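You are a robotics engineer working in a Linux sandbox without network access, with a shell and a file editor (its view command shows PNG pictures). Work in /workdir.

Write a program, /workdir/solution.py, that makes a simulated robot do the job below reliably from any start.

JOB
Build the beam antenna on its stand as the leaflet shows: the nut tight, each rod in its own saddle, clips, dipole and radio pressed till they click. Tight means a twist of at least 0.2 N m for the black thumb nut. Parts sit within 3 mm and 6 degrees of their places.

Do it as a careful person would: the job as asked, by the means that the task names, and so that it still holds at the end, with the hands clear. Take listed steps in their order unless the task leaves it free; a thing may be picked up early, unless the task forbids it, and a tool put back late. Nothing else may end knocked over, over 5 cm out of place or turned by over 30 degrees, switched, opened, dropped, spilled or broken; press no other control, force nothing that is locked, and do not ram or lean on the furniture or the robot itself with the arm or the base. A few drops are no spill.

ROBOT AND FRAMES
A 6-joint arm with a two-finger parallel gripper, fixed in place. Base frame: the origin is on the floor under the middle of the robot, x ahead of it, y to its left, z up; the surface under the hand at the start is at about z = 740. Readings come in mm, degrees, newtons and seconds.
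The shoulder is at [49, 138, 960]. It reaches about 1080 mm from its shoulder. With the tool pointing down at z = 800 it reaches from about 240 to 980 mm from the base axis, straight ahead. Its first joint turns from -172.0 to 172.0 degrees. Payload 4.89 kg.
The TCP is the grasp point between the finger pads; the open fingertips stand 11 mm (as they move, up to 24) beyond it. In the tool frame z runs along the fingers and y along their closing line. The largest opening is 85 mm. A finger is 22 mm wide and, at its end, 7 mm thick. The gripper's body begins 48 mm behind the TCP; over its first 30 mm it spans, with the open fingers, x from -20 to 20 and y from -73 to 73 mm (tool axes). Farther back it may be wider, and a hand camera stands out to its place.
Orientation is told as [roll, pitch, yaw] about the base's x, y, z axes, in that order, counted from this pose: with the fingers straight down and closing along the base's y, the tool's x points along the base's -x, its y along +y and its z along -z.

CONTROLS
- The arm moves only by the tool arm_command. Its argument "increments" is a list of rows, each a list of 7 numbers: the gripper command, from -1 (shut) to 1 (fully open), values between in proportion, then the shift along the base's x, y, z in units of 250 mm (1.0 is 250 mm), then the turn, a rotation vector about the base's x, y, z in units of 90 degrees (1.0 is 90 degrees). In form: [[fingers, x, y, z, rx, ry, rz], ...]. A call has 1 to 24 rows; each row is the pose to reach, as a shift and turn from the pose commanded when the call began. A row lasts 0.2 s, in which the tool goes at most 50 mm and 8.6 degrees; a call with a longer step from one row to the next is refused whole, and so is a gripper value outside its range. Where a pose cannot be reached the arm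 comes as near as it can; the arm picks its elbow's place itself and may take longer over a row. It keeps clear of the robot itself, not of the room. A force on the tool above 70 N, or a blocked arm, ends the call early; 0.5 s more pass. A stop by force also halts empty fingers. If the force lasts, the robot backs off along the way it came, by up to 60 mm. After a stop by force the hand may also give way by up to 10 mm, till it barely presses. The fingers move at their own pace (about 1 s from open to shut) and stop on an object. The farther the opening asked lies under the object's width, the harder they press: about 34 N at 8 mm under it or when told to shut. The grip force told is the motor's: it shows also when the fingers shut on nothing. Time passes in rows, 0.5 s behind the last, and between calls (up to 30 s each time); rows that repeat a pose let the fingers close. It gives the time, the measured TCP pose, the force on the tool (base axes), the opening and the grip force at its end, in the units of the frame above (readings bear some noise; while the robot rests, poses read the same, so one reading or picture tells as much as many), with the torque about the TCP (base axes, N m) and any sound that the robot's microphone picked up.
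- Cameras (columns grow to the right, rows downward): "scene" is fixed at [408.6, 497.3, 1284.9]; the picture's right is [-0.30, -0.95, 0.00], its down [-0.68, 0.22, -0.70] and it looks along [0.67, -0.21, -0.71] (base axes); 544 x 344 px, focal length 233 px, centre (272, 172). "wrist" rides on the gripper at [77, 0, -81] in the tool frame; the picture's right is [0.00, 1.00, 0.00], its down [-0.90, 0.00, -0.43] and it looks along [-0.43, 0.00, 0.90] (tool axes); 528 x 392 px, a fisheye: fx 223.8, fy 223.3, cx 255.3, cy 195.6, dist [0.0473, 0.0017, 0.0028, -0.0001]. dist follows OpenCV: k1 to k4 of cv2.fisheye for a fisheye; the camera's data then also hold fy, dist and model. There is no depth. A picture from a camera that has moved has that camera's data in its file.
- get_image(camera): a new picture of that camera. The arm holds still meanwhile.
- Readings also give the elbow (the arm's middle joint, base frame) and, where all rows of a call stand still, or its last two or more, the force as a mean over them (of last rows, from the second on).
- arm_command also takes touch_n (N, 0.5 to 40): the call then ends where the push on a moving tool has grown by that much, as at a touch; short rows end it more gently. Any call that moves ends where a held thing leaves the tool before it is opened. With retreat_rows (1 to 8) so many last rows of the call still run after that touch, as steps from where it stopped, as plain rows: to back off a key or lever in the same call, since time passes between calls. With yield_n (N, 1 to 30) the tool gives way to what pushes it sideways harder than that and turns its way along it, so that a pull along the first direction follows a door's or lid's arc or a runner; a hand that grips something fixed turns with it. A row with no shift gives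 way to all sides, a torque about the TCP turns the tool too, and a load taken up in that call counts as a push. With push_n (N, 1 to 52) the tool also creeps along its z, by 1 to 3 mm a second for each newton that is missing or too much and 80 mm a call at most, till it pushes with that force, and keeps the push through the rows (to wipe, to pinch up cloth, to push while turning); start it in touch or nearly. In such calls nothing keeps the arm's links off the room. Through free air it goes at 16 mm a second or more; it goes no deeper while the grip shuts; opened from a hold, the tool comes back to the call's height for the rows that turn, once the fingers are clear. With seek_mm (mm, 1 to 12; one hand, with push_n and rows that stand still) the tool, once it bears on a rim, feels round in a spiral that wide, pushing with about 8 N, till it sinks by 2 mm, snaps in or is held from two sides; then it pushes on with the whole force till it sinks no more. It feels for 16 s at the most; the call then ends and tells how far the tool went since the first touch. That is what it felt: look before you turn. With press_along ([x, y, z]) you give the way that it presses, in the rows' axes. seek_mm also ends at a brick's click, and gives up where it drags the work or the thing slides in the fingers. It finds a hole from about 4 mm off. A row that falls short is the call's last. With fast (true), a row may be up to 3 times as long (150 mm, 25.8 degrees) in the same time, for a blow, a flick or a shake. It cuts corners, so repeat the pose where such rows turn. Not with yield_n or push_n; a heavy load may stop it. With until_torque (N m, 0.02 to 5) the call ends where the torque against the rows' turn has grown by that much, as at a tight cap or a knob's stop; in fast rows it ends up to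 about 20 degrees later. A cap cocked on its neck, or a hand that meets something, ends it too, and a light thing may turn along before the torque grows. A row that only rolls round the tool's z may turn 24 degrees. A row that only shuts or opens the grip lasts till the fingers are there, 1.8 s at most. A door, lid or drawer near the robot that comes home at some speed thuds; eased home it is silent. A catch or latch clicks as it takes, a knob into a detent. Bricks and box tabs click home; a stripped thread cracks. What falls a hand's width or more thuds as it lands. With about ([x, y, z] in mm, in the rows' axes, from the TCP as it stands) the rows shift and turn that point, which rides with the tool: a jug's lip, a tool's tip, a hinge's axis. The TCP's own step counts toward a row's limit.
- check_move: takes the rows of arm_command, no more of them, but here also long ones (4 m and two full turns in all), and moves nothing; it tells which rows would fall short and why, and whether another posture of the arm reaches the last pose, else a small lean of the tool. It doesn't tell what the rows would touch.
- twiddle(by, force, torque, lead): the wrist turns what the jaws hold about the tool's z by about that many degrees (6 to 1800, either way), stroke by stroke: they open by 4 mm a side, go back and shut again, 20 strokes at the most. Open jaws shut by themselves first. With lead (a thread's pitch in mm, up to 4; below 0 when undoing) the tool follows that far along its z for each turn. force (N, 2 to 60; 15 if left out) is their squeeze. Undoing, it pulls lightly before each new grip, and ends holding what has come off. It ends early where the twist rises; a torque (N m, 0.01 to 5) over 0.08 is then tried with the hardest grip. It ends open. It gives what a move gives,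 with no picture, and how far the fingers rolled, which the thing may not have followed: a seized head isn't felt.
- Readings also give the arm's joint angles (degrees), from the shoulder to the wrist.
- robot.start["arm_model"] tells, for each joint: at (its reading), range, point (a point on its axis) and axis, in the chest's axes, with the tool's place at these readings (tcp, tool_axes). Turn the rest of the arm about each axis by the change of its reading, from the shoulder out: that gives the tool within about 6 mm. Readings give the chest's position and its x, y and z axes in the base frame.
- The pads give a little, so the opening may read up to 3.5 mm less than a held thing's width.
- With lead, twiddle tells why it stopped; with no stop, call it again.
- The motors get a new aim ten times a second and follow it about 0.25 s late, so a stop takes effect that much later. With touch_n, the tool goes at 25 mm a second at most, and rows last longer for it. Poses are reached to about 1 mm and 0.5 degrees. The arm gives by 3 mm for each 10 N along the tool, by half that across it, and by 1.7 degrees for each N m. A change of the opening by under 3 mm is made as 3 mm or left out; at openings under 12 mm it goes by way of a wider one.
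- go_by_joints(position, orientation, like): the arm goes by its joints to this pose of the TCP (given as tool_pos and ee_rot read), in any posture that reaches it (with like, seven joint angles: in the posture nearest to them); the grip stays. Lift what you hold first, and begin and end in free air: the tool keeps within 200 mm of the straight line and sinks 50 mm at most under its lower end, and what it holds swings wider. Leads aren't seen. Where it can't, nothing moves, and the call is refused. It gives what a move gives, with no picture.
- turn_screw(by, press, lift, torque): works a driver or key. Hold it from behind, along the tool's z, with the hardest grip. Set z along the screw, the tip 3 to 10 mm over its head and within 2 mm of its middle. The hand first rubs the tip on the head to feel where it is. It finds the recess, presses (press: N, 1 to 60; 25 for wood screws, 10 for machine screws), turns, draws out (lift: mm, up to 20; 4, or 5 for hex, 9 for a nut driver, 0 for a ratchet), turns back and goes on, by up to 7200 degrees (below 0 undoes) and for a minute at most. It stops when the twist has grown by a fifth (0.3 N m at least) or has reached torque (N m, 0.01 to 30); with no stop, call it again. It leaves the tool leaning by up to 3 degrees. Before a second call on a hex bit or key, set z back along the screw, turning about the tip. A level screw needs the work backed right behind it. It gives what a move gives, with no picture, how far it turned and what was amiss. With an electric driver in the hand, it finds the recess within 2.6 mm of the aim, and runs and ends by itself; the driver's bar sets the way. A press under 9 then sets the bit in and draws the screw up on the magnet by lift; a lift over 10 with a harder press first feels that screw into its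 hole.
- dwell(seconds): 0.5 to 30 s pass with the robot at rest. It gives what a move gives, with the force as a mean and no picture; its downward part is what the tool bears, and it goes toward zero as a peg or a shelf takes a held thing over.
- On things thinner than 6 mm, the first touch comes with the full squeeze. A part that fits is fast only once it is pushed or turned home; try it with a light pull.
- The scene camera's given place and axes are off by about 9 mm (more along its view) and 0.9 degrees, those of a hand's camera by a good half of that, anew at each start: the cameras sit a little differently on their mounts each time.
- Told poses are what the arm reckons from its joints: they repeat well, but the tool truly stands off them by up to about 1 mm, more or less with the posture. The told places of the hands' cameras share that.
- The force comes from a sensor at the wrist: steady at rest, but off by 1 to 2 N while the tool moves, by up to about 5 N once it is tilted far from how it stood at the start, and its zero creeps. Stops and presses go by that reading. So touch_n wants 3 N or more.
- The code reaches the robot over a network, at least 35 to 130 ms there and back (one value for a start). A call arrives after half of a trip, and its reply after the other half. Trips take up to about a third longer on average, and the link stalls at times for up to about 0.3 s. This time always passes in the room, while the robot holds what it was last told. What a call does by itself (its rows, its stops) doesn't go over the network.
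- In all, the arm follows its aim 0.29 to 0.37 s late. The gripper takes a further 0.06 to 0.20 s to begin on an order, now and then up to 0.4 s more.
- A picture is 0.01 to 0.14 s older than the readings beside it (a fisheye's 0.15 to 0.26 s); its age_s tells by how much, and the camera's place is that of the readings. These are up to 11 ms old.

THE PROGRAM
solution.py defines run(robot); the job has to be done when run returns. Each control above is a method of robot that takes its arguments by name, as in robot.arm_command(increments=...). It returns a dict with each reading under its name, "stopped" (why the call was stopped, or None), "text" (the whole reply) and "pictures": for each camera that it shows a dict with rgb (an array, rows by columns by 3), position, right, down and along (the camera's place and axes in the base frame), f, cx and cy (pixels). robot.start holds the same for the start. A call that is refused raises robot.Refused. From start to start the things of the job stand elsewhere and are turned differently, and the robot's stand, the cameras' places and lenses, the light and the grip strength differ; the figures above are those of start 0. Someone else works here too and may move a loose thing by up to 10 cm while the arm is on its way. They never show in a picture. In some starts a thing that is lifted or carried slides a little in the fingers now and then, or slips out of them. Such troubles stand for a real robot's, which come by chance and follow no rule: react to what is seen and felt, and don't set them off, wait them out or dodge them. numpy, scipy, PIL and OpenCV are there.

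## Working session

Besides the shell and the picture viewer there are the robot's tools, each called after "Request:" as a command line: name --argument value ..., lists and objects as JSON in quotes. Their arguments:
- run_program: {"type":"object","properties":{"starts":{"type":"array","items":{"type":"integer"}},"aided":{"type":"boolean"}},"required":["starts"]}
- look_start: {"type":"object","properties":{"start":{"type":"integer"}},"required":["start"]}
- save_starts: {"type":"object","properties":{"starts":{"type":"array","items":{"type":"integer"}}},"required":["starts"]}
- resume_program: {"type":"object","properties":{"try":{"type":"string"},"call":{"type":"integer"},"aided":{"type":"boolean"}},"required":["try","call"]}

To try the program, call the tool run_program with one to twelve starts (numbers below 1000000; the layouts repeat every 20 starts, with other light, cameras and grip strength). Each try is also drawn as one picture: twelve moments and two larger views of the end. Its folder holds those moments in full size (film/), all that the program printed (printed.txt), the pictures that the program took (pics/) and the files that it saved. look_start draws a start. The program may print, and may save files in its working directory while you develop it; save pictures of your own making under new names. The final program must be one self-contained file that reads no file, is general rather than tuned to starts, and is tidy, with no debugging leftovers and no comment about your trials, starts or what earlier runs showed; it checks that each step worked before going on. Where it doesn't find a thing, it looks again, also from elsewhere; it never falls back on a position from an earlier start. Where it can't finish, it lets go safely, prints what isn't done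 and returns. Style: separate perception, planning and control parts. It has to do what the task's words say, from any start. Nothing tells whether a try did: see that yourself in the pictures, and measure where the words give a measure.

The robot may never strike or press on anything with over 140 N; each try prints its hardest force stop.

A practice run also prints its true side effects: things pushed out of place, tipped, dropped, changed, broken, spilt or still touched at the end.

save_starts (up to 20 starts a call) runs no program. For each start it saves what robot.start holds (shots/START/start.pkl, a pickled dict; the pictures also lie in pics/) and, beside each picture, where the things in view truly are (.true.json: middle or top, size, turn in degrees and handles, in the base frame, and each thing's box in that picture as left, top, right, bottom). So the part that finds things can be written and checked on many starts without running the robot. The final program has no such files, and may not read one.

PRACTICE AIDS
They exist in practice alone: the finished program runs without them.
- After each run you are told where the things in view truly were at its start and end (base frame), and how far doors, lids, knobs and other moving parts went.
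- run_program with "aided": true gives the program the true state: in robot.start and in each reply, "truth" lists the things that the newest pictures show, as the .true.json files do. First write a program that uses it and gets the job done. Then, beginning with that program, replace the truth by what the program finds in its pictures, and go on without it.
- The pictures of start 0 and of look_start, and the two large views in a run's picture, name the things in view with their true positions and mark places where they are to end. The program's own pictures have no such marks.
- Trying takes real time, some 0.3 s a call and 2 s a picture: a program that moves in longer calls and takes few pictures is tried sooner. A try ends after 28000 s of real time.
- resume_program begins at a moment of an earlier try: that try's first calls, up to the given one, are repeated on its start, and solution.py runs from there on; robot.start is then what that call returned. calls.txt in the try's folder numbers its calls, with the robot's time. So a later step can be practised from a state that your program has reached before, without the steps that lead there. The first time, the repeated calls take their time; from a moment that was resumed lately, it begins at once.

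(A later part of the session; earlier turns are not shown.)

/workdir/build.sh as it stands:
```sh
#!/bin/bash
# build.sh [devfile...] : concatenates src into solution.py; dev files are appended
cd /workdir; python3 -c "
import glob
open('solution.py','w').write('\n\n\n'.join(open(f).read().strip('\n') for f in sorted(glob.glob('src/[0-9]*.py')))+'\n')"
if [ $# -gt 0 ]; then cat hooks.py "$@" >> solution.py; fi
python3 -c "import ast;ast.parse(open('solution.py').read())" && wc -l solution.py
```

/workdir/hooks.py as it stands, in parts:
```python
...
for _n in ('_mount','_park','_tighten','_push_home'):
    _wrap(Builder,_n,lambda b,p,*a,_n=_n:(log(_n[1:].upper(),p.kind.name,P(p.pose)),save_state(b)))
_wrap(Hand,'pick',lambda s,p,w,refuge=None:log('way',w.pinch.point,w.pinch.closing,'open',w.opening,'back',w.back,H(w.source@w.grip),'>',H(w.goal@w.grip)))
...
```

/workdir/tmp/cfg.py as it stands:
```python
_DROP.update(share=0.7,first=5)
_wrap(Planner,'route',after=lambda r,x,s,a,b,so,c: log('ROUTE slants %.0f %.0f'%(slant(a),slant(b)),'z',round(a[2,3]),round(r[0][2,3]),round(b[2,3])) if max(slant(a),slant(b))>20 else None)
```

Request:
run_program --starts '[155,156,157,152]' --aided true

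```text
start 155: the program ran to its end; ended at 1093 s after 526 calls; force stops 0; side effects: none; picture: runs/051_start155/film.png
truly, at the start (base frame, mm): antenna boom middle [774.0, 266.0, 755.0], turned -93.0 degrees; red antenna rod middle [597.0, 44.0, 759.0], turned -76.0 degrees; yellow antenna rod middle [572.0, 149.0, 759.0], turned -76.0 degrees; green antenna rod middle [606.0, 9.0, 759.0], turned -76.0 degrees; blue antenna rod middle [580.0, 114.0, 759.0], turned -76.0 degrees; purple antenna rod middle [589.0, 79.0, 759.0], turned -76.0 degrees; black thumb nut middle [650.0, -58.0, 747.0], turned -176.0 degrees; orange rod clip middle [642.0, 430.0, 747.0], turned -68.0 degrees; orange rod clip middle [566.0, 497.0, 747.0], turned -58.0 degrees; orange rod clip middle [567.0, 448.0, 747.0], turned -87.0 degrees; orange rod clip middle [603.0, 278.0, 747.0], turned -64.0 degrees; orange rod clip middle [550.0, 278.0, 747.0], turned -71.0 degrees; white dipole block middle [837.0, -68.0, 750.0], turned 5.0 degrees; teal link radio middle [725.0, 33.0, 773.0], turned -121.0 degrees; rod rest middle [589.0, 79.0, 750.0], turned -76.0 degrees; plug stand middle [725.0, 33.0, 748.0], turned -121.0 degrees
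truly, at the end (base frame, mm): antenna boom middle [670.0, 340.0, 809.0], turned -90.0 degrees; red antenna rod middle [670.0, 490.0, 814.0], turned -90.0 degrees; yellow antenna rod middle [670.0, 380.0, 814.0], turned -90.0 degrees; green antenna rod middle [670.0, 298.0, 814.0], turned -90.0 degrees; blue antenna rod middle [670.0, 244.0, 814.0], turned -91.0 degrees; purple antenna rod middle [670.0, 190.0, 814.0], turned -90.0 degrees; black thumb nut middle [670.0, 340.0, 816.0], turned 128.0 degrees; orange rod clip middle [670.0, 298.0, 825.0], turned 90.0 degrees; orange rod clip middle [670.0, 244.0, 825.0], turned 90.0 degrees; orange rod clip middle [670.0, 190.0, 825.0], turned -91.0 degrees; orange rod clip middle [670.0, 380.0, 825.0], turned 91.0 degrees; orange rod clip middle [670.0, 490.0, 825.0], turned -90.0 degrees; white dipole block middle [670.0, 435.0, 822.0], turned 90.0 degrees; teal link radio middle [670.0, 435.0, 849.0], turned -72.0 degrees; rod rest middle [589.0, 79.0, 750.0], turned -76.0 degrees; plug stand middle [725.0, 33.0, 748.0], turned -121.0 degrees
dropped 9 undone []

start 156: the program ran to its end; ended at 882 s after 420 calls; force stops 0; side effects: none; picture: runs/051_start156/film.png
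truly, at the start (base frame, mm): antenna boom middle [871.0, 401.0, 755.0], turned -77.0 degrees; red antenna rod middle [709.0, 22.0, 759.0], turned -72.0 degrees; yellow antenna rod middle [676.0, 125.0, 759.0], turned -72.0 degrees; green antenna rod middle [720.0, -12.0, 759.0], turned -72.0 degrees; blue antenna rod middle [687.0, 91.0, 759.0], turned -72.0 degrees; purple antenna rod middle [698.0, 56.0, 759.0], turned -72.0 degrees; black thumb nut middle [773.0, 295.0, 747.0], turned -57.0 degrees; orange rod clip middle [660.0, 497.0, 747.0], turned -128.0 degrees; orange rod clip middle [599.0, 543.0, 747.0], turned -115.0 degrees; orange rod clip middle [654.0, 297.0, 747.0], turned -54.0 degrees; orange rod clip middle [626.0, 355.0, 747.0], turned -61.0 degrees; orange rod clip middle [578.0, 425.0, 747.0], turned -52.0 degrees; white dipole block middle [890.0, -8.0, 750.0], turned 45.0 degrees; teal link radio middle [862.0, 129.0, 773.0], turned -108.0 degrees; rod rest middle [698.0, 56.0, 750.0], turned -72.0 degrees
truly, at the end (base frame, mm): antenna boom middle [720.0, 390.0, 809.0], turned -90.0 degrees; red antenna rod middle [720.0, 540.0, 814.0], turned -90.0 degrees; yellow antenna rod middle [720.0, 430.0, 814.0], turned -90.0 degrees; green antenna rod middle [720.0, 348.0, 814.0], turned -89.0 degrees; blue antenna rod middle [720.0, 294.0, 814.0], turned 90.0 degrees; purple antenna rod middle [721.0, 240.0, 814.0], turned -90.0 degrees; black thumb nut middle [720.0, 390.0, 816.0], turned -147.0 degrees; orange rod clip middle [836.0, 265.0, 747.0], turned -172.0 degrees; orange rod clip middle [705.0, 298.0, 828.0], turned -95.0 degrees; orange rod clip middle [719.0, 540.0, 825.0], turned 90.0 degrees; orange rod clip middle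 [720.0, 430.0, 825.0], turned 90.0 degrees; orange rod clip middle [720.0, 348.0, 825.0], turned -90.0 degrees; white dipole block middle [890.0, -8.0, 750.0], turned 45.0 degrees; teal link radio middle [862.0, 129.0, 773.0], turned -108.0 degrees; plug stand middle [862.0, 129.0, 748.0], turned -108.0 degrees; rod rest middle [698.0, 56.0, 750.0], turned -72.0 degrees
crash
dropped 6 undone ['clip', 'clip', 'dipole', 'radio']

start 157: the program ran to its end; ended at 835 s after 377 calls; force stops 0; side effects: none; picture: runs/051_start157/film.png
truly, at the start (base frame, mm): antenna boom middle [812.0, 295.0, 755.0], turned -77.0 degrees; red antenna rod middle [592.0, -74.0, 759.0], turned -109.0 degrees; yellow antenna rod middle [627.0, 28.0, 759.0], turned -109.0 degrees; green antenna rod middle [581.0, -108.0, 759.0], turned -109.0 degrees; blue antenna rod middle [616.0, -6.0, 759.0], turned -109.0 degrees; purple antenna rod middle [604.0, -40.0, 759.0], turned -109.0 degrees; black thumb nut middle [582.0, 194.0, 747.0], turned 92.0 degrees; orange rod clip middle [631.0, 463.0, 747.0], turned -77.0 degrees; orange rod clip middle [656.0, 383.0, 747.0], turned -115.0 degrees; orange rod clip middle [592.0, 248.0, 747.0], turned -64.0 degrees; orange rod clip middle [518.0, 255.0, 747.0], turned -76.0 degrees; orange rod clip middle [557.0, 125.0, 747.0], turned -113.0 degrees; white dipole block middle [777.0, -27.0, 750.0], turned -3.0 degrees; teal link radio middle [854.0, -17.0, 773.0], turned -117.0 degrees; rod rest middle [604.0, -41.0, 750.0], turned -109.0 degrees
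truly, at the end (base frame, mm): antenna boom middle [670.0, 290.0, 809.0], turned -90.0 degrees; red antenna rod middle [670.0, 440.0, 814.0], turned -90.0 degrees; yellow antenna rod middle [670.0, 330.0, 814.0], turned -90.0 degrees; green antenna rod middle [670.0, 248.0, 814.0], turned -88.0 degrees; blue antenna rod middle [670.0, 194.0, 814.0], turned -91.0 degrees; purple antenna rod middle [670.0, 140.0, 814.0], turned -91.0 degrees; black thumb nut middle [670.0, 290.0, 816.0], turned 4.0 degrees; orange rod clip middle [754.0, 102.0, 747.0], turned -168.0 degrees; orange rod clip middle [547.0, 423.0, 747.0], turned -70.0 degrees; orange rod clip middle [515.0, 355.0, 748.0], turned 105.0 degrees; orange rod clip middle [669.0, 440.0, 825.0], turned -90.0 degrees; orange rod clip middle [670.0, 330.0, 825.0], turned -90.0 degrees; white dipole block middle [777.0, -27.0, 750.0], turned -3.0 degrees; teal link radio middle [854.0, -17.0, 773.0], turned -117.0 degrees
crash
dropped 5 undone ['clip', 'clip', 'clip', 'dipole', 'radio']

start 152: the program ran to its end; ended at 1109 s after 504 calls; force stops 0; side effects: none; picture: runs/051_start152/film.png
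truly, at the start (base frame, mm): antenna boom middle [762.0, 367.0, 755.0], turned -98.0 degrees; red antenna rod middle [657.0, 17.0, 759.0], turned -82.0 degrees; yellow antenna rod middle [642.0, 124.0, 759.0], turned -82.0 degrees; green antenna rod middle [663.0, -18.0, 759.0], turned -82.0 degrees; blue antenna rod middle [647.0, 88.0, 759.0], turned -82.0 degrees; purple antenna rod middle [652.0, 53.0, 759.0], turned -82.0 degrees; black thumb nut middle [687.0, 222.0, 747.0], turned 53.0 degrees; orange rod clip middle [546.0, 487.0, 747.0], turned -61.0 degrees; orange rod clip middle [590.0, 385.0, 747.0], turned -121.0 degrees; orange rod clip middle [645.0, 454.0, 747.0], turned -104.0 degrees; orange rod clip middle [569.0, 321.0, 747.0], turned -79.0 degrees; orange rod clip middle [577.0, 210.0, 747.0], turned -100.0 degrees; white dipole block middle [872.0, -67.0, 750.0], turned -98.0 degrees; teal link radio middle [881.0, 51.0, 773.0], turned -83.0 degrees; rod rest middle [652.0, 52.0, 750.0], turned -82.0 degrees
truly, at the end (base frame, mm): antenna boom middle [670.0, 340.0, 809.0], turned -90.0 degrees; red antenna rod middle [670.0, 490.0, 814.0], turned -90.0 degrees; yellow antenna rod middle [671.0, 380.0, 814.0], turned -90.0 degrees; green antenna rod middle [670.0, 298.0, 814.0], turned -90.0 degrees; blue antenna rod middle [670.0, 244.0, 814.0], turned -90.0 degrees; purple antenna rod middle [670.0, 190.0, 814.0], turned -90.0 degrees; black thumb nut middle [670.0, 340.0, 816.0], turned -30.0 degrees; orange rod clip middle [670.0, 244.0, 825.0], turned -91.0 degrees; orange rod clip middle [818.0, 256.0, 748.0], turned -4.0 degrees; orange rod clip middle [670.0, 298.0, 825.0], turned -90.0 degrees; orange rod clip middle [670.0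, 490.0, 825.0], turned -90.0 degrees; orange rod clip middle [670.0, 380.0, 825.0], turned -90.0 degrees; white dipole block middle [872.0, -67.0, 750.0], turned -98.0 degrees; teal link radio middle [881.0, 51.0, 773.0], turned -83.0 degrees; leaflet middle [1003.0, 331.0, 873.0], turned -92.0 degrees; plug stand middle [881.0, 51.0, 748.0], turned -83.0 degrees
crash
dropped 7 undone ['clip', 'dipole', 'radio']
```

```bash
cd /workdir && for s in 156 157 152; do grep -A28 CRASH runs/051_start$s/log.txt | grep -v "^ *[\^~]*$" | tail -14 | cut -c1-170; echo; done
```

```text
  File "solution.py", line 2077, in _work
    self._mount(part)
  File "solution.py", line 2290, in f
    r=old(*a,**k)
  File "solution.py", line 2290, in f
    r=old(*a,**k)
  File "solution.py", line 2141, in _mount
    way = self._way_to_seat(part)
  File "solution.py", line 2131, in _way_to_seat
    if not way and self._park(part, least=30.0 * moves):
  File "solution.py", line 2289, in f
    x=before(*a,**k) if before else None
TypeError: <lambda>() got an unexpected keyword argument 'least'
[420 v91 79s]     arm_com 7  [ 747.4   276.3  1050.1   148.2     0.22] F [-0.4  0.5  0.7] T [-0.07 -0.09 -0.03] w 85.1 t 881.7

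  File "solution.py", line 2077, in _work
    self._mount(part)
  File "solution.py", line 2290, in f
    r=old(*a,**k)
  File "solution.py", line 2290, in f
    r=old(*a,**k)
  File "solution.py", line 2141, in _mount
    way = self._way_to_seat(part)
  File "solution.py", line 2131, in _way_to_seat
    if not way and self._park(part, least=30.0 * moves):
  File "solution.py", line 2289, in f
    x=before(*a,**k) if before else None
TypeError: <lambda>() got an unexpected keyword argument 'least'
[377 v82 61s]     arm_com 7  [ 559.9   339.1  1050.4   159.6     0.14] F [ 0.5  0.4 -0.7] T [-0.03  0.07 -0.01] w 85.2 t 834.9

  File "solution.py", line 2077, in _work
    self._mount(part)
  File "solution.py", line 2290, in f
    r=old(*a,**k)
  File "solution.py", line 2290, in f
    r=old(*a,**k)
  File "solution.py", line 2141, in _mount
    way = self._way_to_seat(part)
  File "solution.py", line 2131, in _way_to_seat
    if not way and self._park(part, least=30.0 * moves):
  File "solution.py", line 2289, in f
    x=before(*a,**k) if before else None
TypeError: <lambda>() got an unexpected keyword argument 'least'
[504 v112 97s]     arm_com 9  [ 817.5   257.5  1049.4    86.      0.14] F [ 1.1 -0.1  0.6] T [-0.02  0.14  0.03] w 35.6 t 1109.2
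```

```bash
cd /workdir && sed -i 's/lambda b,p,\*a,_n=_n:/lambda b,p,*a,_n=_n,**k:/' hooks.py && ./build.sh tmp/drop.py tmp/cfg.py; grep -h ROUTE runs/051_start15[57]/log.txt | cut -c1-70 | head -20
```

```text
2402 solution.py
```

Request:
run_program --starts '[156,157,152,158]' --aided true

```text
start 156: the program ran to its end; ended at 1018 s after 505 calls; force stops 0; side effects: none; picture: runs/052_start156/film.png
truly, at the start (base frame, mm): antenna boom middle [871.0, 401.0, 755.0], turned -77.0 degrees; red antenna rod middle [709.0, 22.0, 759.0], turned -72.0 degrees; yellow antenna rod middle [676.0, 125.0, 759.0], turned -72.0 degrees; green antenna rod middle [720.0, -12.0, 759.0], turned -72.0 degrees; blue antenna rod middle [687.0, 91.0, 759.0], turned -72.0 degrees; purple antenna rod middle [698.0, 56.0, 759.0], turned -72.0 degrees; black thumb nut middle [773.0, 295.0, 747.0], turned -57.0 degrees; orange rod clip middle [660.0, 497.0, 747.0], turned -128.0 degrees; orange rod clip middle [599.0, 543.0, 747.0], turned -115.0 degrees; orange rod clip middle [654.0, 297.0, 747.0], turned -54.0 degrees; orange rod clip middle [626.0, 355.0, 747.0], turned -61.0 degrees; orange rod clip middle [578.0, 425.0, 747.0], turned -52.0 degrees; white dipole block middle [890.0, -8.0, 750.0], turned 45.0 degrees; teal link radio middle [862.0, 129.0, 773.0], turned -108.0 degrees; rod rest middle [698.0, 56.0, 750.0], turned -72.0 degrees
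truly, at the end (base frame, mm): antenna boom middle [720.0, 390.0, 809.0], turned -90.0 degrees; red antenna rod middle [720.0, 540.0, 814.0], turned -90.0 degrees; yellow antenna rod middle [720.0, 430.0, 814.0], turned -90.0 degrees; green antenna rod middle [720.0, 348.0, 814.0], turned -90.0 degrees; blue antenna rod middle [719.0, 293.0, 814.0], turned -90.0 degrees; purple antenna rod middle [720.0, 240.0, 814.0], turned -90.0 degrees; black thumb nut middle [720.0, 390.0, 816.0], turned -148.0 degrees; orange rod clip middle [720.0, 294.0, 825.0], turned -90.0 degrees; orange rod clip middle [719.0, 240.0, 825.0], turned -90.0 degrees; orange rod clip middle [720.0, 430.0, 825.0], turned 90.0 degrees; orange rod clip middle [720.0, 540.0, 825.0], turned 90.0 degrees; orange rod clip middle [720.0, 348.0, 825.0], turned 90.0 degrees; white dipole block middle [720.0, 485.0, 822.0], turned 90.0 degrees; teal link radio middle [720.0, 485.0, 849.0], turned -77.0 degrees; rod rest middle [698.0, 56.0, 750.0], turned -72.0 degrees; plug stand middle [862.0, 129.0, 748.0], turned -108.0 degrees
dropped 9 undone []

start 157: the program ran to its end; ended at 1327 s after 612 calls; force stops 0; side effects: none; picture: runs/052_start157/film.png
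truly, at the start (base frame, mm): antenna boom middle [812.0, 295.0, 755.0], turned -77.0 degrees; red antenna rod middle [592.0, -74.0, 759.0], turned -109.0 degrees; yellow antenna rod middle [627.0, 28.0, 759.0], turned -109.0 degrees; green antenna rod middle [581.0, -108.0, 759.0], turned -109.0 degrees; blue antenna rod middle [616.0, -6.0, 759.0], turned -109.0 degrees; purple antenna rod middle [604.0, -40.0, 759.0], turned -109.0 degrees; black thumb nut middle [582.0, 194.0, 747.0], turned 92.0 degrees; orange rod clip middle [631.0, 463.0, 747.0], turned -77.0 degrees; orange rod clip middle [656.0, 383.0, 747.0], turned -115.0 degrees; orange rod clip middle [592.0, 248.0, 747.0], turned -64.0 degrees; orange rod clip middle [518.0, 255.0, 747.0], turned -76.0 degrees; orange rod clip middle [557.0, 125.0, 747.0], turned -113.0 degrees; white dipole block middle [777.0, -27.0, 750.0], turned -3.0 degrees; teal link radio middle [854.0, -17.0, 773.0], turned -117.0 degrees; rod rest middle [604.0, -41.0, 750.0], turned -109.0 degrees
truly, at the end (base frame, mm): antenna boom middle [670.0, 290.0, 809.0], turned -90.0 degrees; red antenna rod middle [671.0, 440.0, 814.0], turned -90.0 degrees; yellow antenna rod middle [670.0, 330.0, 814.0], turned -90.0 degrees; green antenna rod middle [670.0, 248.0, 814.0], turned -90.0 degrees; blue antenna rod middle [671.0, 194.0, 814.0], turned -90.0 degrees; purple antenna rod middle [671.0, 140.0, 814.0], turned -90.0 degrees; black thumb nut middle [670.0, 290.0, 816.0], turned -1.0 degrees; orange rod clip middle [670.0, 140.0, 825.0], turned -89.0 degrees; orange rod clip middle [670.0, 194.0, 825.0], turned -90.0 degrees; orange rod clip middle [670.0, 248.0, 825.0], turned 90.0 degrees; orange rod clip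 middle [670.0, 440.0, 825.0], turned -90.0 degrees; orange rod clip middle [670.0, 330.0, 825.0], turned -91.0 degrees; white dipole block middle [670.0, 385.0, 822.0], turned 90.0 degrees; teal link radio middle [670.0, 385.0, 849.0], turned -87.0 degrees; rod rest middle [605.0, -38.0, 750.0], turned -109.0 degrees; plug stand middle [854.0, -17.0, 748.0], turned -117.0 degrees
dropped 9 undone []

start 152: the program ran to its end; ended at 1313 s after 620 calls; force stops 0; side effects: none; picture: runs/052_start152/film.png
truly, at the start (base frame, mm): antenna boom middle [762.0, 367.0, 755.0], turned -98.0 degrees; red antenna rod middle [657.0, 17.0, 759.0], turned -82.0 degrees; yellow antenna rod middle [642.0, 124.0, 759.0], turned -82.0 degrees; green antenna rod middle [663.0, -18.0, 759.0], turned -82.0 degrees; blue antenna rod middle [647.0, 88.0, 759.0], turned -82.0 degrees; purple antenna rod middle [652.0, 53.0, 759.0], turned -82.0 degrees; black thumb nut middle [687.0, 222.0, 747.0], turned 53.0 degrees; orange rod clip middle [546.0, 487.0, 747.0], turned -61.0 degrees; orange rod clip middle [590.0, 385.0, 747.0], turned -121.0 degrees; orange rod clip middle [645.0, 454.0, 747.0], turned -104.0 degrees; orange rod clip middle [569.0, 321.0, 747.0], turned -79.0 degrees; orange rod clip middle [577.0, 210.0, 747.0], turned -100.0 degrees; white dipole block middle [872.0, -67.0, 750.0], turned -98.0 degrees; teal link radio middle [881.0, 51.0, 773.0], turned -83.0 degrees; rod rest middle [652.0, 52.0, 750.0], turned -82.0 degrees
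truly, at the end (base frame, mm): antenna boom middle [670.0, 340.0, 809.0], turned -90.0 degrees; red antenna rod middle [671.0, 490.0, 814.0], turned -90.0 degrees; yellow antenna rod middle [671.0, 380.0, 814.0], turned 90.0 degrees; green antenna rod middle [671.0, 298.0, 814.0], turned -90.0 degrees; blue antenna rod middle [670.0, 244.0, 814.0], turned -92.0 degrees; purple antenna rod middle [670.0, 190.0, 814.0], turned -90.0 degrees; black thumb nut middle [670.0, 340.0, 816.0], turned -18.0 degrees; orange rod clip middle [670.0, 298.0, 825.0], turned -90.0 degrees; orange rod clip middle [670.0, 190.0, 825.0], turned 90.0 degrees; orange rod clip middle [670.0, 244.0, 825.0], turned -90.0 degrees; orange rod clip middle [671.0, 490.0, 825.0], turned -91.0 degrees; orange rod clip middle [670.0, 380.0, 825.0], turned -90.0 degrees; white dipole block middle [671.0, 435.0, 822.0], turned -90.0 degrees; teal link radio middle [882.0, 81.0, 763.0], turned 57.0 degrees; rod rest middle [652.0, 53.0, 750.0], turned -82.0 degrees; plug stand middle [881.0, 50.0, 748.0], turned -83.0 degrees
gave up radio
dropped 9 undone []

start 158: the program ran to its end; ended at 1165 s after 543 calls; force stops 0; side effects: none; picture: runs/052_start158/film.png
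truly, at the start (base frame, mm): antenna boom middle [673.0, 371.0, 755.0], turned -97.0 degrees; red antenna rod middle [500.0, -24.0, 759.0], turned -95.0 degrees; yellow antenna rod middle [509.0, 83.0, 759.0], turned -95.0 degrees; green antenna rod middle [497.0, -60.0, 759.0], turned -95.0 degrees; blue antenna rod middle [506.0, 47.0, 759.0], turned -95.0 degrees; purple antenna rod middle [503.0, 11.0, 759.0], turned -95.0 degrees; black thumb nut middle [516.0, 232.0, 747.0], turned -142.0 degrees; orange rod clip middle [566.0, 505.0, 747.0], turned -78.0 degrees; orange rod clip middle [456.0, 521.0, 747.0], turned -90.0 degrees; orange rod clip middle [436.0, 413.0, 747.0], turned -56.0 degrees; orange rod clip middle [483.0, 346.0, 747.0], turned -63.0 degrees; orange rod clip middle [454.0, 276.0, 747.0], turned -56.0 degrees; white dipole block middle [648.0, 12.0, 750.0], turned 15.0 degrees; teal link radio middle [730.0, 98.0, 773.0], turned -89.0 degrees; rod rest middle [503.0, 11.0, 750.0], turned -95.0 degrees
truly, at the end (base frame, mm): antenna boom middle [570.0, 340.0, 809.0], turned -90.0 degrees; red antenna rod middle [571.0, 490.0, 814.0], turned -90.0 degrees; yellow antenna rod middle [571.0, 380.0, 814.0], turned -90.0 degrees; green antenna rod middle [570.0, 298.0, 814.0], turned -90.0 degrees; blue antenna rod middle [570.0, 244.0, 814.0], turned -88.0 degrees; purple antenna rod middle [570.0, 190.0, 814.0], turned -90.0 degrees; black thumb nut middle [570.0, 340.0, 816.0], turned 133.0 degrees; orange rod clip middle [570.0, 298.0, 825.0], turned -90.0 degrees; orange rod clip middle [570.0, 190.0, 825.0], turned -91.0 degrees; orange rod clip middle [570.0, 244.0, 825.0], turned -90.0 degrees; orange rod clip middle [570.0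, 380.0, 825.0], turned -90.0 degrees; orange rod clip middle [571.0, 490.0, 825.0], turned -90.0 degrees; white dipole block middle [571.0, 435.0, 822.0], turned 90.0 degrees; teal link radio middle [571.0, 435.0, 849.0], turned -49.0 degrees; rod rest middle [503.0, 13.0, 750.0], turned -95.0 degrees; plug stand middle [730.0, 98.0, 748.0], turned -89.0 degrees
dropped 9 undone []
```

```bash
cd /workdir && ls && ls src && wc -l src/*.py && cat build.sh && cat ev.sh lg.sh
```

```text
build.sh
dev.py
ev.sh
hooks.py
lg.sh
lib0.py
mont.py
pics
res.sh
runs
shots
show.sh
solution.py
src
start0
tmp
00_head.py
10_geometry.py
20_shapes.py
30_camera.py
40_finder.py
42_calibrate.py
43_tumbled.py
44_scene.py
50_reach.py
51_grips.py
52_planner.py
60_arm.py
62_survey.py
64_hand.py
70_job.py
    20 src/00_head.py
   214 src/10_geometry.py
   108 src/20_shapes.py
   255 src/30_camera.py
   158 src/40_finder.py
    50 src/42_calibrate.py
   177 src/43_tumbled.py
   241 src/44_scene.py
    90 src/50_reach.py
    82 src/51_grips.py
   262 src/52_planner.py
   106 src/60_arm.py
   109 src/62_survey.py
   142 src/64_hand.py
   249 src/70_job.py
  2263 total
#!/bin/bash
# build.sh [devfile...] : concatenates src into solution.py; dev files are appended
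cd /workdir; python3 -c "
import glob
open('solution.py','w').write('\n\n\n'.join(open(f).read().strip('\n') for f in sorted(glob.glob('src/[0-9]*.py')))+'\n')"
if [ $# -gt 0 ]; then cat hooks.py "$@" >> solution.py; fi
python3 -c "import ast;ast.parse(open('solution.py').read())" && wc -l solution.py
#!/bin/bash
# ev.sh run [width] : events only
cat /workdir/runs/$1*/log.txt | grep -E "DROPPED|IDENT|SETBACK|GAVE|CRASH|PARK|DRAG|Error" | sed -E "s/; the commanded pose now.*//; s/ [0-9]+s\]/]/; s/array//g; s/ +/ /g; s/\[ /[/g; s/\.0\b//g; s/([0-9]\.[0-9])[0-9]+([], ])/\1\2/g; s/,//g" | cut -c1-${2:-200}
#!/bin/bash
# lg.sh run from to : compact log
cat /workdir/runs/$1*/log.txt | awk -v a=$2 -v b=$3 '{n=substr($1,2)+0; if(n>=a&&n<=b)print}' | grep -v STATE | sed -E "s/; the commanded pose now.*//; s/the force on the tool changed by as much as was asked/TOUCH/; s/arm_com//; s/ [0-9]+s\]/]/; s/ +/ /g; s/\[ /[/g; s/(0\.[0-9]{2})[0-9]+/\1/; s/'//g" | cut -c1-${4:-260}
```

```bash
cd /workdir && diff -ru tmp/src_045 src | head -300
```

```text
diff -ru tmp/src_045/44_scene.py src/44_scene.py
--- tmp/src_045/44_scene.py	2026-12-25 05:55:29.289096723 +0000
+++ src/44_scene.py	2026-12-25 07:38:21.996463699 +0000
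@@ -56,9 +56,11 @@
         """How far points are from anything but bare bench."""
         return self._room[self._cells(points)]
 
-    def spots(self):
-        """Places with bare bench all round them."""
-        return self.corner + 4 * self.CELL * np.argwhere(self._room[::4, ::4] > 35)[:, ::-1]
+    def spots(self, origin):
+        """Places with bare bench all round them; those near a point but not near the bench's edge come first."""
+        places = self.corner + 4 * self.CELL * np.argwhere(self._room[::4, ::4] > 35)[:, ::-1]
+        from_edge = ndimage.distance_transform_edt(self._open)[self._cells(places)] * self.CELL
+        return places[np.argsort(np.linalg.norm(places - origin, axis=1) + 7 * np.maximum(80 - from_edge, 0))]
 
     def area(self):
         """Places all over the bench."""
diff -ru tmp/src_045/52_planner.py src/52_planner.py
--- tmp/src_045/52_planner.py	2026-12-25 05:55:29.289110867 +0000
+++ src/52_planner.py	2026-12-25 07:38:21.996780048 +0000
@@ -55,9 +55,10 @@
         self.shunned = []    # the tool's poses at which a grip has failed
 
     def _arm_fits(self, clutter, tool):
-        """Whether the arm reaches a pose with its wrist clear of the bench and all on it."""
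-        if slant(tool) > self.SLANT or not self.reach.allows(tool):
-            return False
+        return slant(tool) <= self.SLANT and self.reach.allows(tool) and self._wrist_clear(clutter, tool)
+
+    def _wrist_clear(self, clutter, tool):
+        """Whether, at a pose of the tool, the wrist keeps clear of the bench and all on it."""
         if slant(tool) < 20:
             return True
         wrist, solids = self.reach.wrist(tool), self.reach.wrist_solids()
@@ -78,8 +79,8 @@
         """Favours an upright hand, and a wrist near its middle, which keeps the camera on the robot's side."""
         return (self.reach.posture(tool)[1] / 90) ** 2 + slant(tool) / 8
 
-    def _shunning(self, tool):
-        return 10 * sum(near(tool, old, 6, 10) for old in self.shunned)
+    def _failures(self, tool):
+        return sum(near(tool, old, 6, 10) for old in self.shunned)
 
     def _way_out(self, clutter, tool, solids):
         """How far the hand must draw back with these solids till the way up is clear; None if it never is."""
@@ -93,16 +94,16 @@
         return None
 
     def picks(self, kind, pose, clutter, grips, least=2.0):
-        """Yields the ways to take a part that lies at a pose, as transfers without a goal."""
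+        """Yields the ways to take a part that lies at a pose, as transfers without a goal; none that failed twice."""
         for source, (pinch, grip) in itertools.product(lookalikes(kind, pose), grips):
             tool = source @ grip
-            for spare in (16.0, 9.0):
+            for spare in (16.0, 9.0) if self._failures(tool) < 2 else ():
                 opening = pinch.width + spare
                 room = self.hand_room(clutter, tool, pinch.width, opening)
                 back = room >= least and self._way_out(
                     clutter, tool, hand_solids(opening) + placed(kind.solids, inverse(grip)))
                 if back:
-                    cost = pinch.cost + self.awkwardness(tool) + 6 / room + 8 / spare + self._shunning(tool)
+                    cost = pinch.cost + self.awkwardness(tool) + 6 / room + 8 / spare + 10 * self._failures(tool)
                     yield Transfer(pinch, grip, source, opening, back, cost)
                     break
 
@@ -162,13 +163,13 @@
         return None
 
     def _free_places(self, part, rest, least):
-        """Bare places within reach, the nearest first: for each, the poses in which a part is easy to take."""
+        """Bare places within reach, the handiest first: for each, the poses in which a part is easy to take."""
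         scene, kind = self.scene, part.kind
         clutter = Clutter(scene.things([part]) + [(p.kind.solids, scene.goal(p)) for p in scene.parts])
         crowd = cKDTree(clutter.points[:, :2])
         outline = surface_points(tuple(kind.solids))[::7]
         tried = [np.full(2, np.inf)]
-        for spot in sorted(scene.bench.spots(), key=lambda spot: np.linalg.norm(spot - part.pose[:2, 3])):
+        for spot in scene.bench.spots(part.pose[:2, 3]):
             if (np.linalg.norm(spot - part.pose[:2, 3]) < least or np.linalg.norm(tried - spot, axis=1).min() < 45
                     or not self.reach.allows(hand_at(*spot, BENCH_Z + 90))):
                 continue
@@ -210,7 +211,7 @@
             if area > 40 and width < 55:
                 tool = tips @ shift(0, low + width / 2, -finger_length(width))
                 if self._hand_fits(clutter, tool, hand_solids(width + self.LET_GO)):
-                    yield width / 4 + 800 / area + self.awkwardness(tool) + self._shunning(tool), tool, width
+                    yield width / 4 + 800 / area + self.awkwardness(tool) + 10 * self._failures(tool), tool, width
 
     def dragging(self, part, without=()):
         """The way to drag a part that can't be taken properly furthest into the open; else None."""
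@@ -243,12 +244,13 @@
         return best
 
     def route(self, start, end, solids, clutter):
-        """Corners of a way up, across and down on which the solids, riding on the tool, keep clear."""
-        floor = BENCH_Z + 170 if max(slant(start), slant(end)) > 20 else BENCH_Z
-        for height in np.arange(max(start[2, 3], end[2, 3], floor), BENCH_Z + 330, 12.0):
+        """Corners of the lowest way up, across and down on which the solids, riding on the tool, keep clear."""
+        for height in np.arange(max(start[2, 3], end[2, 3]), BENCH_Z + 330, 12.0):
             over_start, over_end = (self.reach.within(raised(pose, height - pose[2, 3])) for pose in (start, end))
             across = self.reach.line(over_start, over_end, 14.0, 6.0)
-            if lowest(solids, over_start) > BENCH_Z + 12 and clutter.room(solids, across) >= 12:
+            if (min(lowest(solids, tool) for tool in [over_start, *across]) > BENCH_Z + 12
+                    and clutter.room(solids, across) >= 12
+                    and (height > BENCH_Z + 170 or all(self._wrist_clear(clutter, tool) for tool in across))):
                 break
         return over_start, over_end, end
 
diff -ru tmp/src_045/70_job.py src/70_job.py
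--- tmp/src_045/70_job.py	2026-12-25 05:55:29.289191660 +0000
+++ src/70_job.py	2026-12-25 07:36:30.696672117 +0000
@@ -174,7 +174,7 @@
         if not self.planner.can_let_go(hand.clutter(), hand.part.kind, tool, hand.width):
             raise Setback(f"the {hand.part.kind.name} has slid too far in the fingers")
         arm.travel(raised(tool, joint.meets + 3), pace=5)
-        touched = arm.feel(raised(tool, -3), force=4, pace=2)
+        touched = arm.feel(raised(tool, -5), force=4, pace=2)
 
         def stuck():
             return touched and hand.grips() and hand.gap(goal) > joint.entered
```

```bash
cd /workdir && ./ev.sh 052_start152; cat runs/052_start152*/printed.txt | tail -20; ./build.sh && cp solution.py tmp/cand_053.py
```

```text
[20 v10] PARK nut [687.8 222.0 740.1 0. 0. ]
[32 v12] PARK clip [577.7 209.6 740.1 81.3 0. ]
[44 v14] PARK clip [645.2 453.7 740.1 76.1 0. ]
[56 v16] PARK clip [589.9 385.1 740.2 59.0 0. ]
[180 v29] SETBACK stopped in row 10: the held thing left the tool
[202 v38] IDENT yellow rod True [35] [591. 264. 763.] (([597.2 254.0 747.5]) ([-0. 0. 1.])) 0.96/569 TRUTH [([597 254 746] 45 90)]
[202 v38] PARK yellow rod [597.2 254.0 747.5 -135.4 0. ]
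[252 v48] DROPPED blue rod [694.1 243.6 844. -0.2 0.2]
[255 v48] SETBACK the blue rod slipped out
[271 v54] IDENT blue rod ON SEAT [51 52 53 54] [-0. -0.0 0.6 0.0 0. -0.2] 0.99/458 TRUTH [([670 244 814] -90 90)]
[280 v56] DROPPED purple rod [647.1 189.9 860. -0.2 0.1]
[283 v56] SETBACK the held thing left the tool
[299 v62] IDENT purple rod ON SEAT [59 60 61 62] [-0.0 0.8 0.6 0.0 0. 0.2] 0.97/435 TRUTH [([670 190 814] -90 90)]
[311 v65] DROPPED clip [671.2 489.6 850.3 -0.3 0.1]
[314 v65] SETBACK the clip slipped out
[330 v71] IDENT clip ON SEAT [68 69 70 71] [-0.4 -0.0 1.5 0.0 -0.0 -1.7] 0.97/143 TRUTH [([671 490 826] -92 0)]
[345 v73] SETBACK the clip didn't come up
[367 v82] IDENT clip True [79] [547. 262. 758.] (([547.3 262.1 747.0]) ([0. -0. 1.])) 0.92/192 TRUTH [([547 263 747] 171 0)]
[409 v90] DROPPED clip [670.2 243.5 846.7 -0.2 0.3]
[412 v90] SETBACK the clip slipped out
[428 v96] IDENT clip ON SEAT [93 94 95 96] [0.1 0.2 1.4 0. -0.0 -0.2] 0.99/153 TRUTH [([670 244 826] -90 0)]
[444 v98] DROPPED clip [670.4 189.5 878.7 89.9 0.3]
[447 v98] SETBACK the held thing left the tool
[463 v104] IDENT clip False [101] [670. 190. 818.] None 0.00/0 TRUTH [([670 244 825] -90 0)]
[480 v111] IDENT clip True [108] [583. 291. 759.] (([582.0 292.1 749.1]) ([0.7 0.7 -0. ])) 1.06/195 TRUTH [([582 293 748] -46 90)]
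[480 v111] PARK clip [577.3 287.3 749.1 -44.9 90. ]
[496 v114] PARK clip [818.3 279.5 748. 170.8 90. ]
[555 v124] DROPPED radio [849.6 109.4 906.8 4.7 0.1]
[558 v124] SETBACK the held thing left the tool
[576 v131] IDENT radio True [128] [879. 87. 773.] (([882.5 84.0 761.0]) ([-0.0 0.7 -0.6])) 0.68/352 TRUTH [([882 81 763] 57 129)]
[576 v131] PARK radio [882.7 68.8 773.4 90.7 129.2]
[585 v133] SETBACK the radio can't be reached: something is in the way
[603 v140] IDENT radio True [137] [879. 85. 776.] (([882.4 84.1  761.3]) ([-0.0 0.7 -0.6])) 0.67/348 TRUTH [([882 81 763] 57 129)]
[603 v140] PARK radio [882.5 68.8 773.7 90.4 129.2]
[613 v142] SETBACK the radio can't be reached: something is in the way
[613 v142] GAVE UP radio
gave up radio
dropped 9 undone []
2264 solution.py
```

```bash
cd /workdir && cat src/70_job.py
```

```text
# ----------------------------------------------------------------------------
# Control: the job.
# ----------------------------------------------------------------------------

@dataclass(frozen=True)
class Joint:
    """How a part goes on to its seat; the heights are over the seat."""
    meets: float             # here it first meets the stud, pegs or hole
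    entered: float           # below this, they have entered
    snap_top: float = 0.0    # for a part that clicks home: the height of its top


JOINTS = {BOOM: Joint(24.0, 3.0), NUT: Joint(8.0, 6.4), CLIP: Joint(7.0, 3.8, 13.0),
          DIPOLE: Joint(7.0, 4.0, DIPOLE_Z), RADIO: Joint(9.0, 5.5, 42.0),
          **{rod: Joint(12.0, 3.0) for rod in RODS.values()}}
NUT_PITCH = 1.0
NUT_STROKES = 60
NUT_TORQUE = 0.4
ASIDE = 260.0                # so far off, a rod is out of the hand's way
SETBACKS = 8                 # so many are borne with at each stage of the job


class Builder:
    """Puts the parts together in the leaflet's order."""

    def __init__(self, robot):
        self.arm = Arm(robot, Mount())
        self.scene = Scene()
        self.planner = Planner(self.arm.reach, self.scene)
        self.hand = Hand(self.arm, self.scene, self.planner)
        self.surveyor = Surveyor(self.arm, self.scene, self.hand)

    def build(self):
        setbacks = Counter()
        while SETBACKS not in setbacks.values():
            try:
                self.hand.empty()
                self._work()
                break
            except Setback as setback:
                print(f"Setback: {setback}.")
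                setbacks[sum(part.fast for part in self.scene.parts)] += 1
        self._stand_clear()
        undone = [part.kind.name for part in self.scene.parts if not part.fast]
        print("Not done: " + ", ".join(undone) + "." if undone else "The antenna is built.")

    def _work(self):
        """Does whatever is still to be done."""
        scene = self.scene
        if scene.unclipped() and any(part.tumbled for part in scene.missing()):
            self._inspect(scene.unclipped())
        if scene.mislaid():
            self.surveyor.survey()
        for part in scene.missing():
            self.surveyor.hunt(part)
        for part in scene.parts:
            self._free(part)
        for part in scene.parts:
            if part.pose is None:
                raise Setback(f"the {part.kind.name} isn't to be seen")
            if not part.mounted:
                self._mount(part)
            if not part.fast:
                self._fasten(part)
        self._inspect(scene.parts[1:])

    def _stand_clear(self):
        try:
            self.hand.empty()
            self.arm.travel(raised(self.arm.aim, max(OVERVIEW_Z - self.arm.aim[2, 3], 0)))
        except Setback as setback:
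            print(f"Setback: {setback}.")

    def _inspect(self, parts):
        """Makes sure from above that parts sit on their seats."""
        views = self.surveyor.antenna_views()
        astray = [part for part in parts if not self.scene.seated(views, part)]
        for part in astray:
            part.lose(part.pose)
        if astray:
            raise Setback(f"the {astray[0].kind.name} isn't on its seat")

    def _park(self, part, least=0.0):
        """Moves a part to a free place, turning it towards upright; tells whether there was a way."""
        way = self.planner.parking(part, least)
        if way:
            self.hand.pick(part, way, refuge=way.goal)
            self.hand.set_down()
        return bool(way)

    def _drag(self, part):
        """Drags a part towards the open and finds it again; tells whether there was a way."""
        drag = self.planner.dragging(part)
        if drag:
            self.hand.drag(part, drag)
            self.surveyor.hunt(part)
            if part.pose is None:
                raise Setback(f"the {part.kind.name} isn't to be seen")
        return bool(drag)

    def _free(self, part):
        """Brings a part that is shut in into the open; unclipped rods that bar the way are laid aside."""
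        for _ in range(10):
            if not self.planner.shut_in(part) or self._park(part):
                return
            if not self._drag(part):
                rod = self.planner.barring(part)
                if not (rod and self._park(rod, ASIDE)):
                    return

    def _way_to_seat(self, part):
        """Plans how a part gets to its seat; one that is shut in or has tumbled is first moved."""
        planner = self.planner
        for moves in range(8):
            way = planner.mounting(part, 0) or planner.mounting(part, 60 if part.kind is RADIO else 15)
            if not way and self._park(part, least=30.0 * moves):
                continue
            way = way or planner.mounting(part, 60)
            if way or not self._drag(part):
                return way
        return None

    def _mount(self, part):
        """Brings a part to its seat and, if it is one that clicks, presses it home."""
        hand, joint = self.hand, JOINTS[part.kind]
        way = self._way_to_seat(part)
        if way is None:
            part.lose(part.pose)
            raise Setback(f"the {part.kind.name} can't be brought to its seat")
        hand.pick(part, way)
        clicks = self.arm.clicks
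        if not any(self._lower(way.goal, joint) for _ in range(3)):
            raise Setback(f"the {part.kind.name} doesn't go on to its seat")
        rests = way.goal
        if part.kind is NUT:
            rests = raised(way.goal, hand.gap(way.goal))
            self.arm.press(4, rows=4)
            self.arm.follow(self.arm.rolling(NUT_STROKE), until_torque=0.1)
        elif joint.snap_top:
            self._press((18, 25, 31), clicks, self.arm.pose[2, 3] - hand.gap(way.goal) - 2.5)
        part.mounted = True
        hand.let_go(rests)
        self._check(part)
        part.fast = self.arm.clicks > clicks if joint.snap_top else part.kind is not NUT

    def _fasten(self, part):
        """Screws or presses a mounted part home; the boom and the rods need only sit right."""
        if part.kind is NUT:
            home = self._tighten(part)
        else:
            home = not JOINTS[part.kind].snap_top or self._push_home(part)
        self._check(part)
        if not home:
            raise Setback(f"the {part.kind.name} doesn't go home")
        part.fast = True

    def _check(self, part):
        """Makes sure by a picture, or else by more of them, that a part sits on its seat."""
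        view = self.arm.look()
        if not self.scene.seated([view], part):
            self._inspect([part])
        elif part.kind in (BOOM, NUT):
            self.scene.refit_boom([view])

    def _lower(self, goal, joint):
        """Lines the held part up and lowers it; tells whether its stud, pegs or pin have entered."""
        arm, hand = self.arm, self.hand
        hand.go(hand.tool_for(raised(goal, joint.meets + 12)))
        view = arm.look()
        if not (hand.grips() and hand.refit(view)):
            raise Setback(f"the {hand.part.kind.name} doesn't sit right in the fingers")
        goal = self.scene.sighted_goal(view, hand.part, goal, hand.held)
        tool = hand.tool_for(goal)
        if not self.planner.can_let_go(hand.clutter(), hand.part.kind, tool, hand.width):
            raise Setback(f"the {hand.part.kind.name} has slid too far in the fingers")
        arm.travel(raised(tool, joint.meets + 3), pace=5)
        touched = arm.feel(raised(tool, -5), force=4, pace=2)

        def stuck():
            return touched and hand.grips() and hand.gap(goal) > joint.entered

        if stuck() and hand.part.kind not in RODS.values():
            arm.press(7, rows=5)
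            if stuck():
                arm.press(8, seek_mm=3)
                arm.follow([shift(*(arm.aim - tool)[:3, 3]) @ tool] * 3)
        if not hand.grips():
            raise Setback(f"the {hand.part.kind.name} slipped out")
        return touched and not stuck()

    def _press(self, forces, clicks, floor):
        """Presses harder and harder till a click is heard, or the hand has sunk to a floor."""
        arm = self.arm
        for force in forces:
            if arm.clicks > clicks or arm.pose[2, 3] < floor:
                break
            arm.press(force, rows=8)
        arm.press(1.5, rows=5)

    def _push_home(self, part):
        """Presses a part that hasn't clicked yet with the tips of the shut fingers; tells whether it is home."""
        arm, joint = self.arm, JOINTS[part.kind]
        tool = self.planner.pushing(part, joint.snap_top)
        if tool is None:
            raise Setback(f"the {part.kind.name} can't be pressed")
        arm.set_opening(0.0)
        self.hand.go(raised(tool, joint.meets + 6))
        clicks = arm.clicks
        arm.feel(raised(tool, -2), force=4, pace=2)
        self._press((25, 36, 46), clicks, tool[2, 3] - 2.5)
        home = arm.clicks > clicks or abs(arm.pose[2, 3] - tool[2, 3]) < 1.0
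        arm.travel(raised(tool, 30), pace=15)
        arm.set_opening(FULL_OPENING / 2)
        return home

    def _tighten(self, nut):
        """Runs the nut down in short strokes with a light grip, then tightens it; tells whether it is tight."""
        arm, seat = self.arm, self.scene.goal(nut)
        width = PINCHES[NUT][0].width
        start = self.planner.nut_grip(seat, NUT_STROKE / 2)
        height = (nut.pose - seat)[2, 3]
        lead = NUT_PITCH * NUT_STROKE / 360
        arm.set_opening(width + 6)
        self.hand.go(raised(start, height + 22))
        idle, tight = arm.force, False
        if arm.feel(raised(start, height)):
            raise Setback("the fingers don't get round the nut")
        for _ in range(NUT_STROKES):
            resists = "torque" in arm.stop
            back = [arm.aim, *arm.rolling(wrap(heading(arm.aim) - heading(start))), raised(start, height)]
            arm.follow(back + back[-1:], [width + 6] * len(back) + [width - 5])
            if resists:
                arm.twiddle(by=NUT_STROKE, lead=NUT_PITCH, force=25, torque=NUT_TORQUE)
                tight = "torque" in arm.stop
                if tight:
                    nut.pose = seat
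                    break
            else:
                arm.follow(arm.rolling(NUT_STROKE, lead), until_torque=0.08)
                start = shift(*np.clip(0.05 * (arm.force - idle)[:2], -0.3, 0.3)) @ start
            height = max(height - lead, 0.0)
            nut.pose = raised(seat, height)
        arm.set_opening(width + 6)
        arm.travel(backed(arm.aim, 12), backed(arm.aim, Planner.LOOK_BACK), pace=15)
        return tight


def run(robot):
    Builder(robot).build()
```

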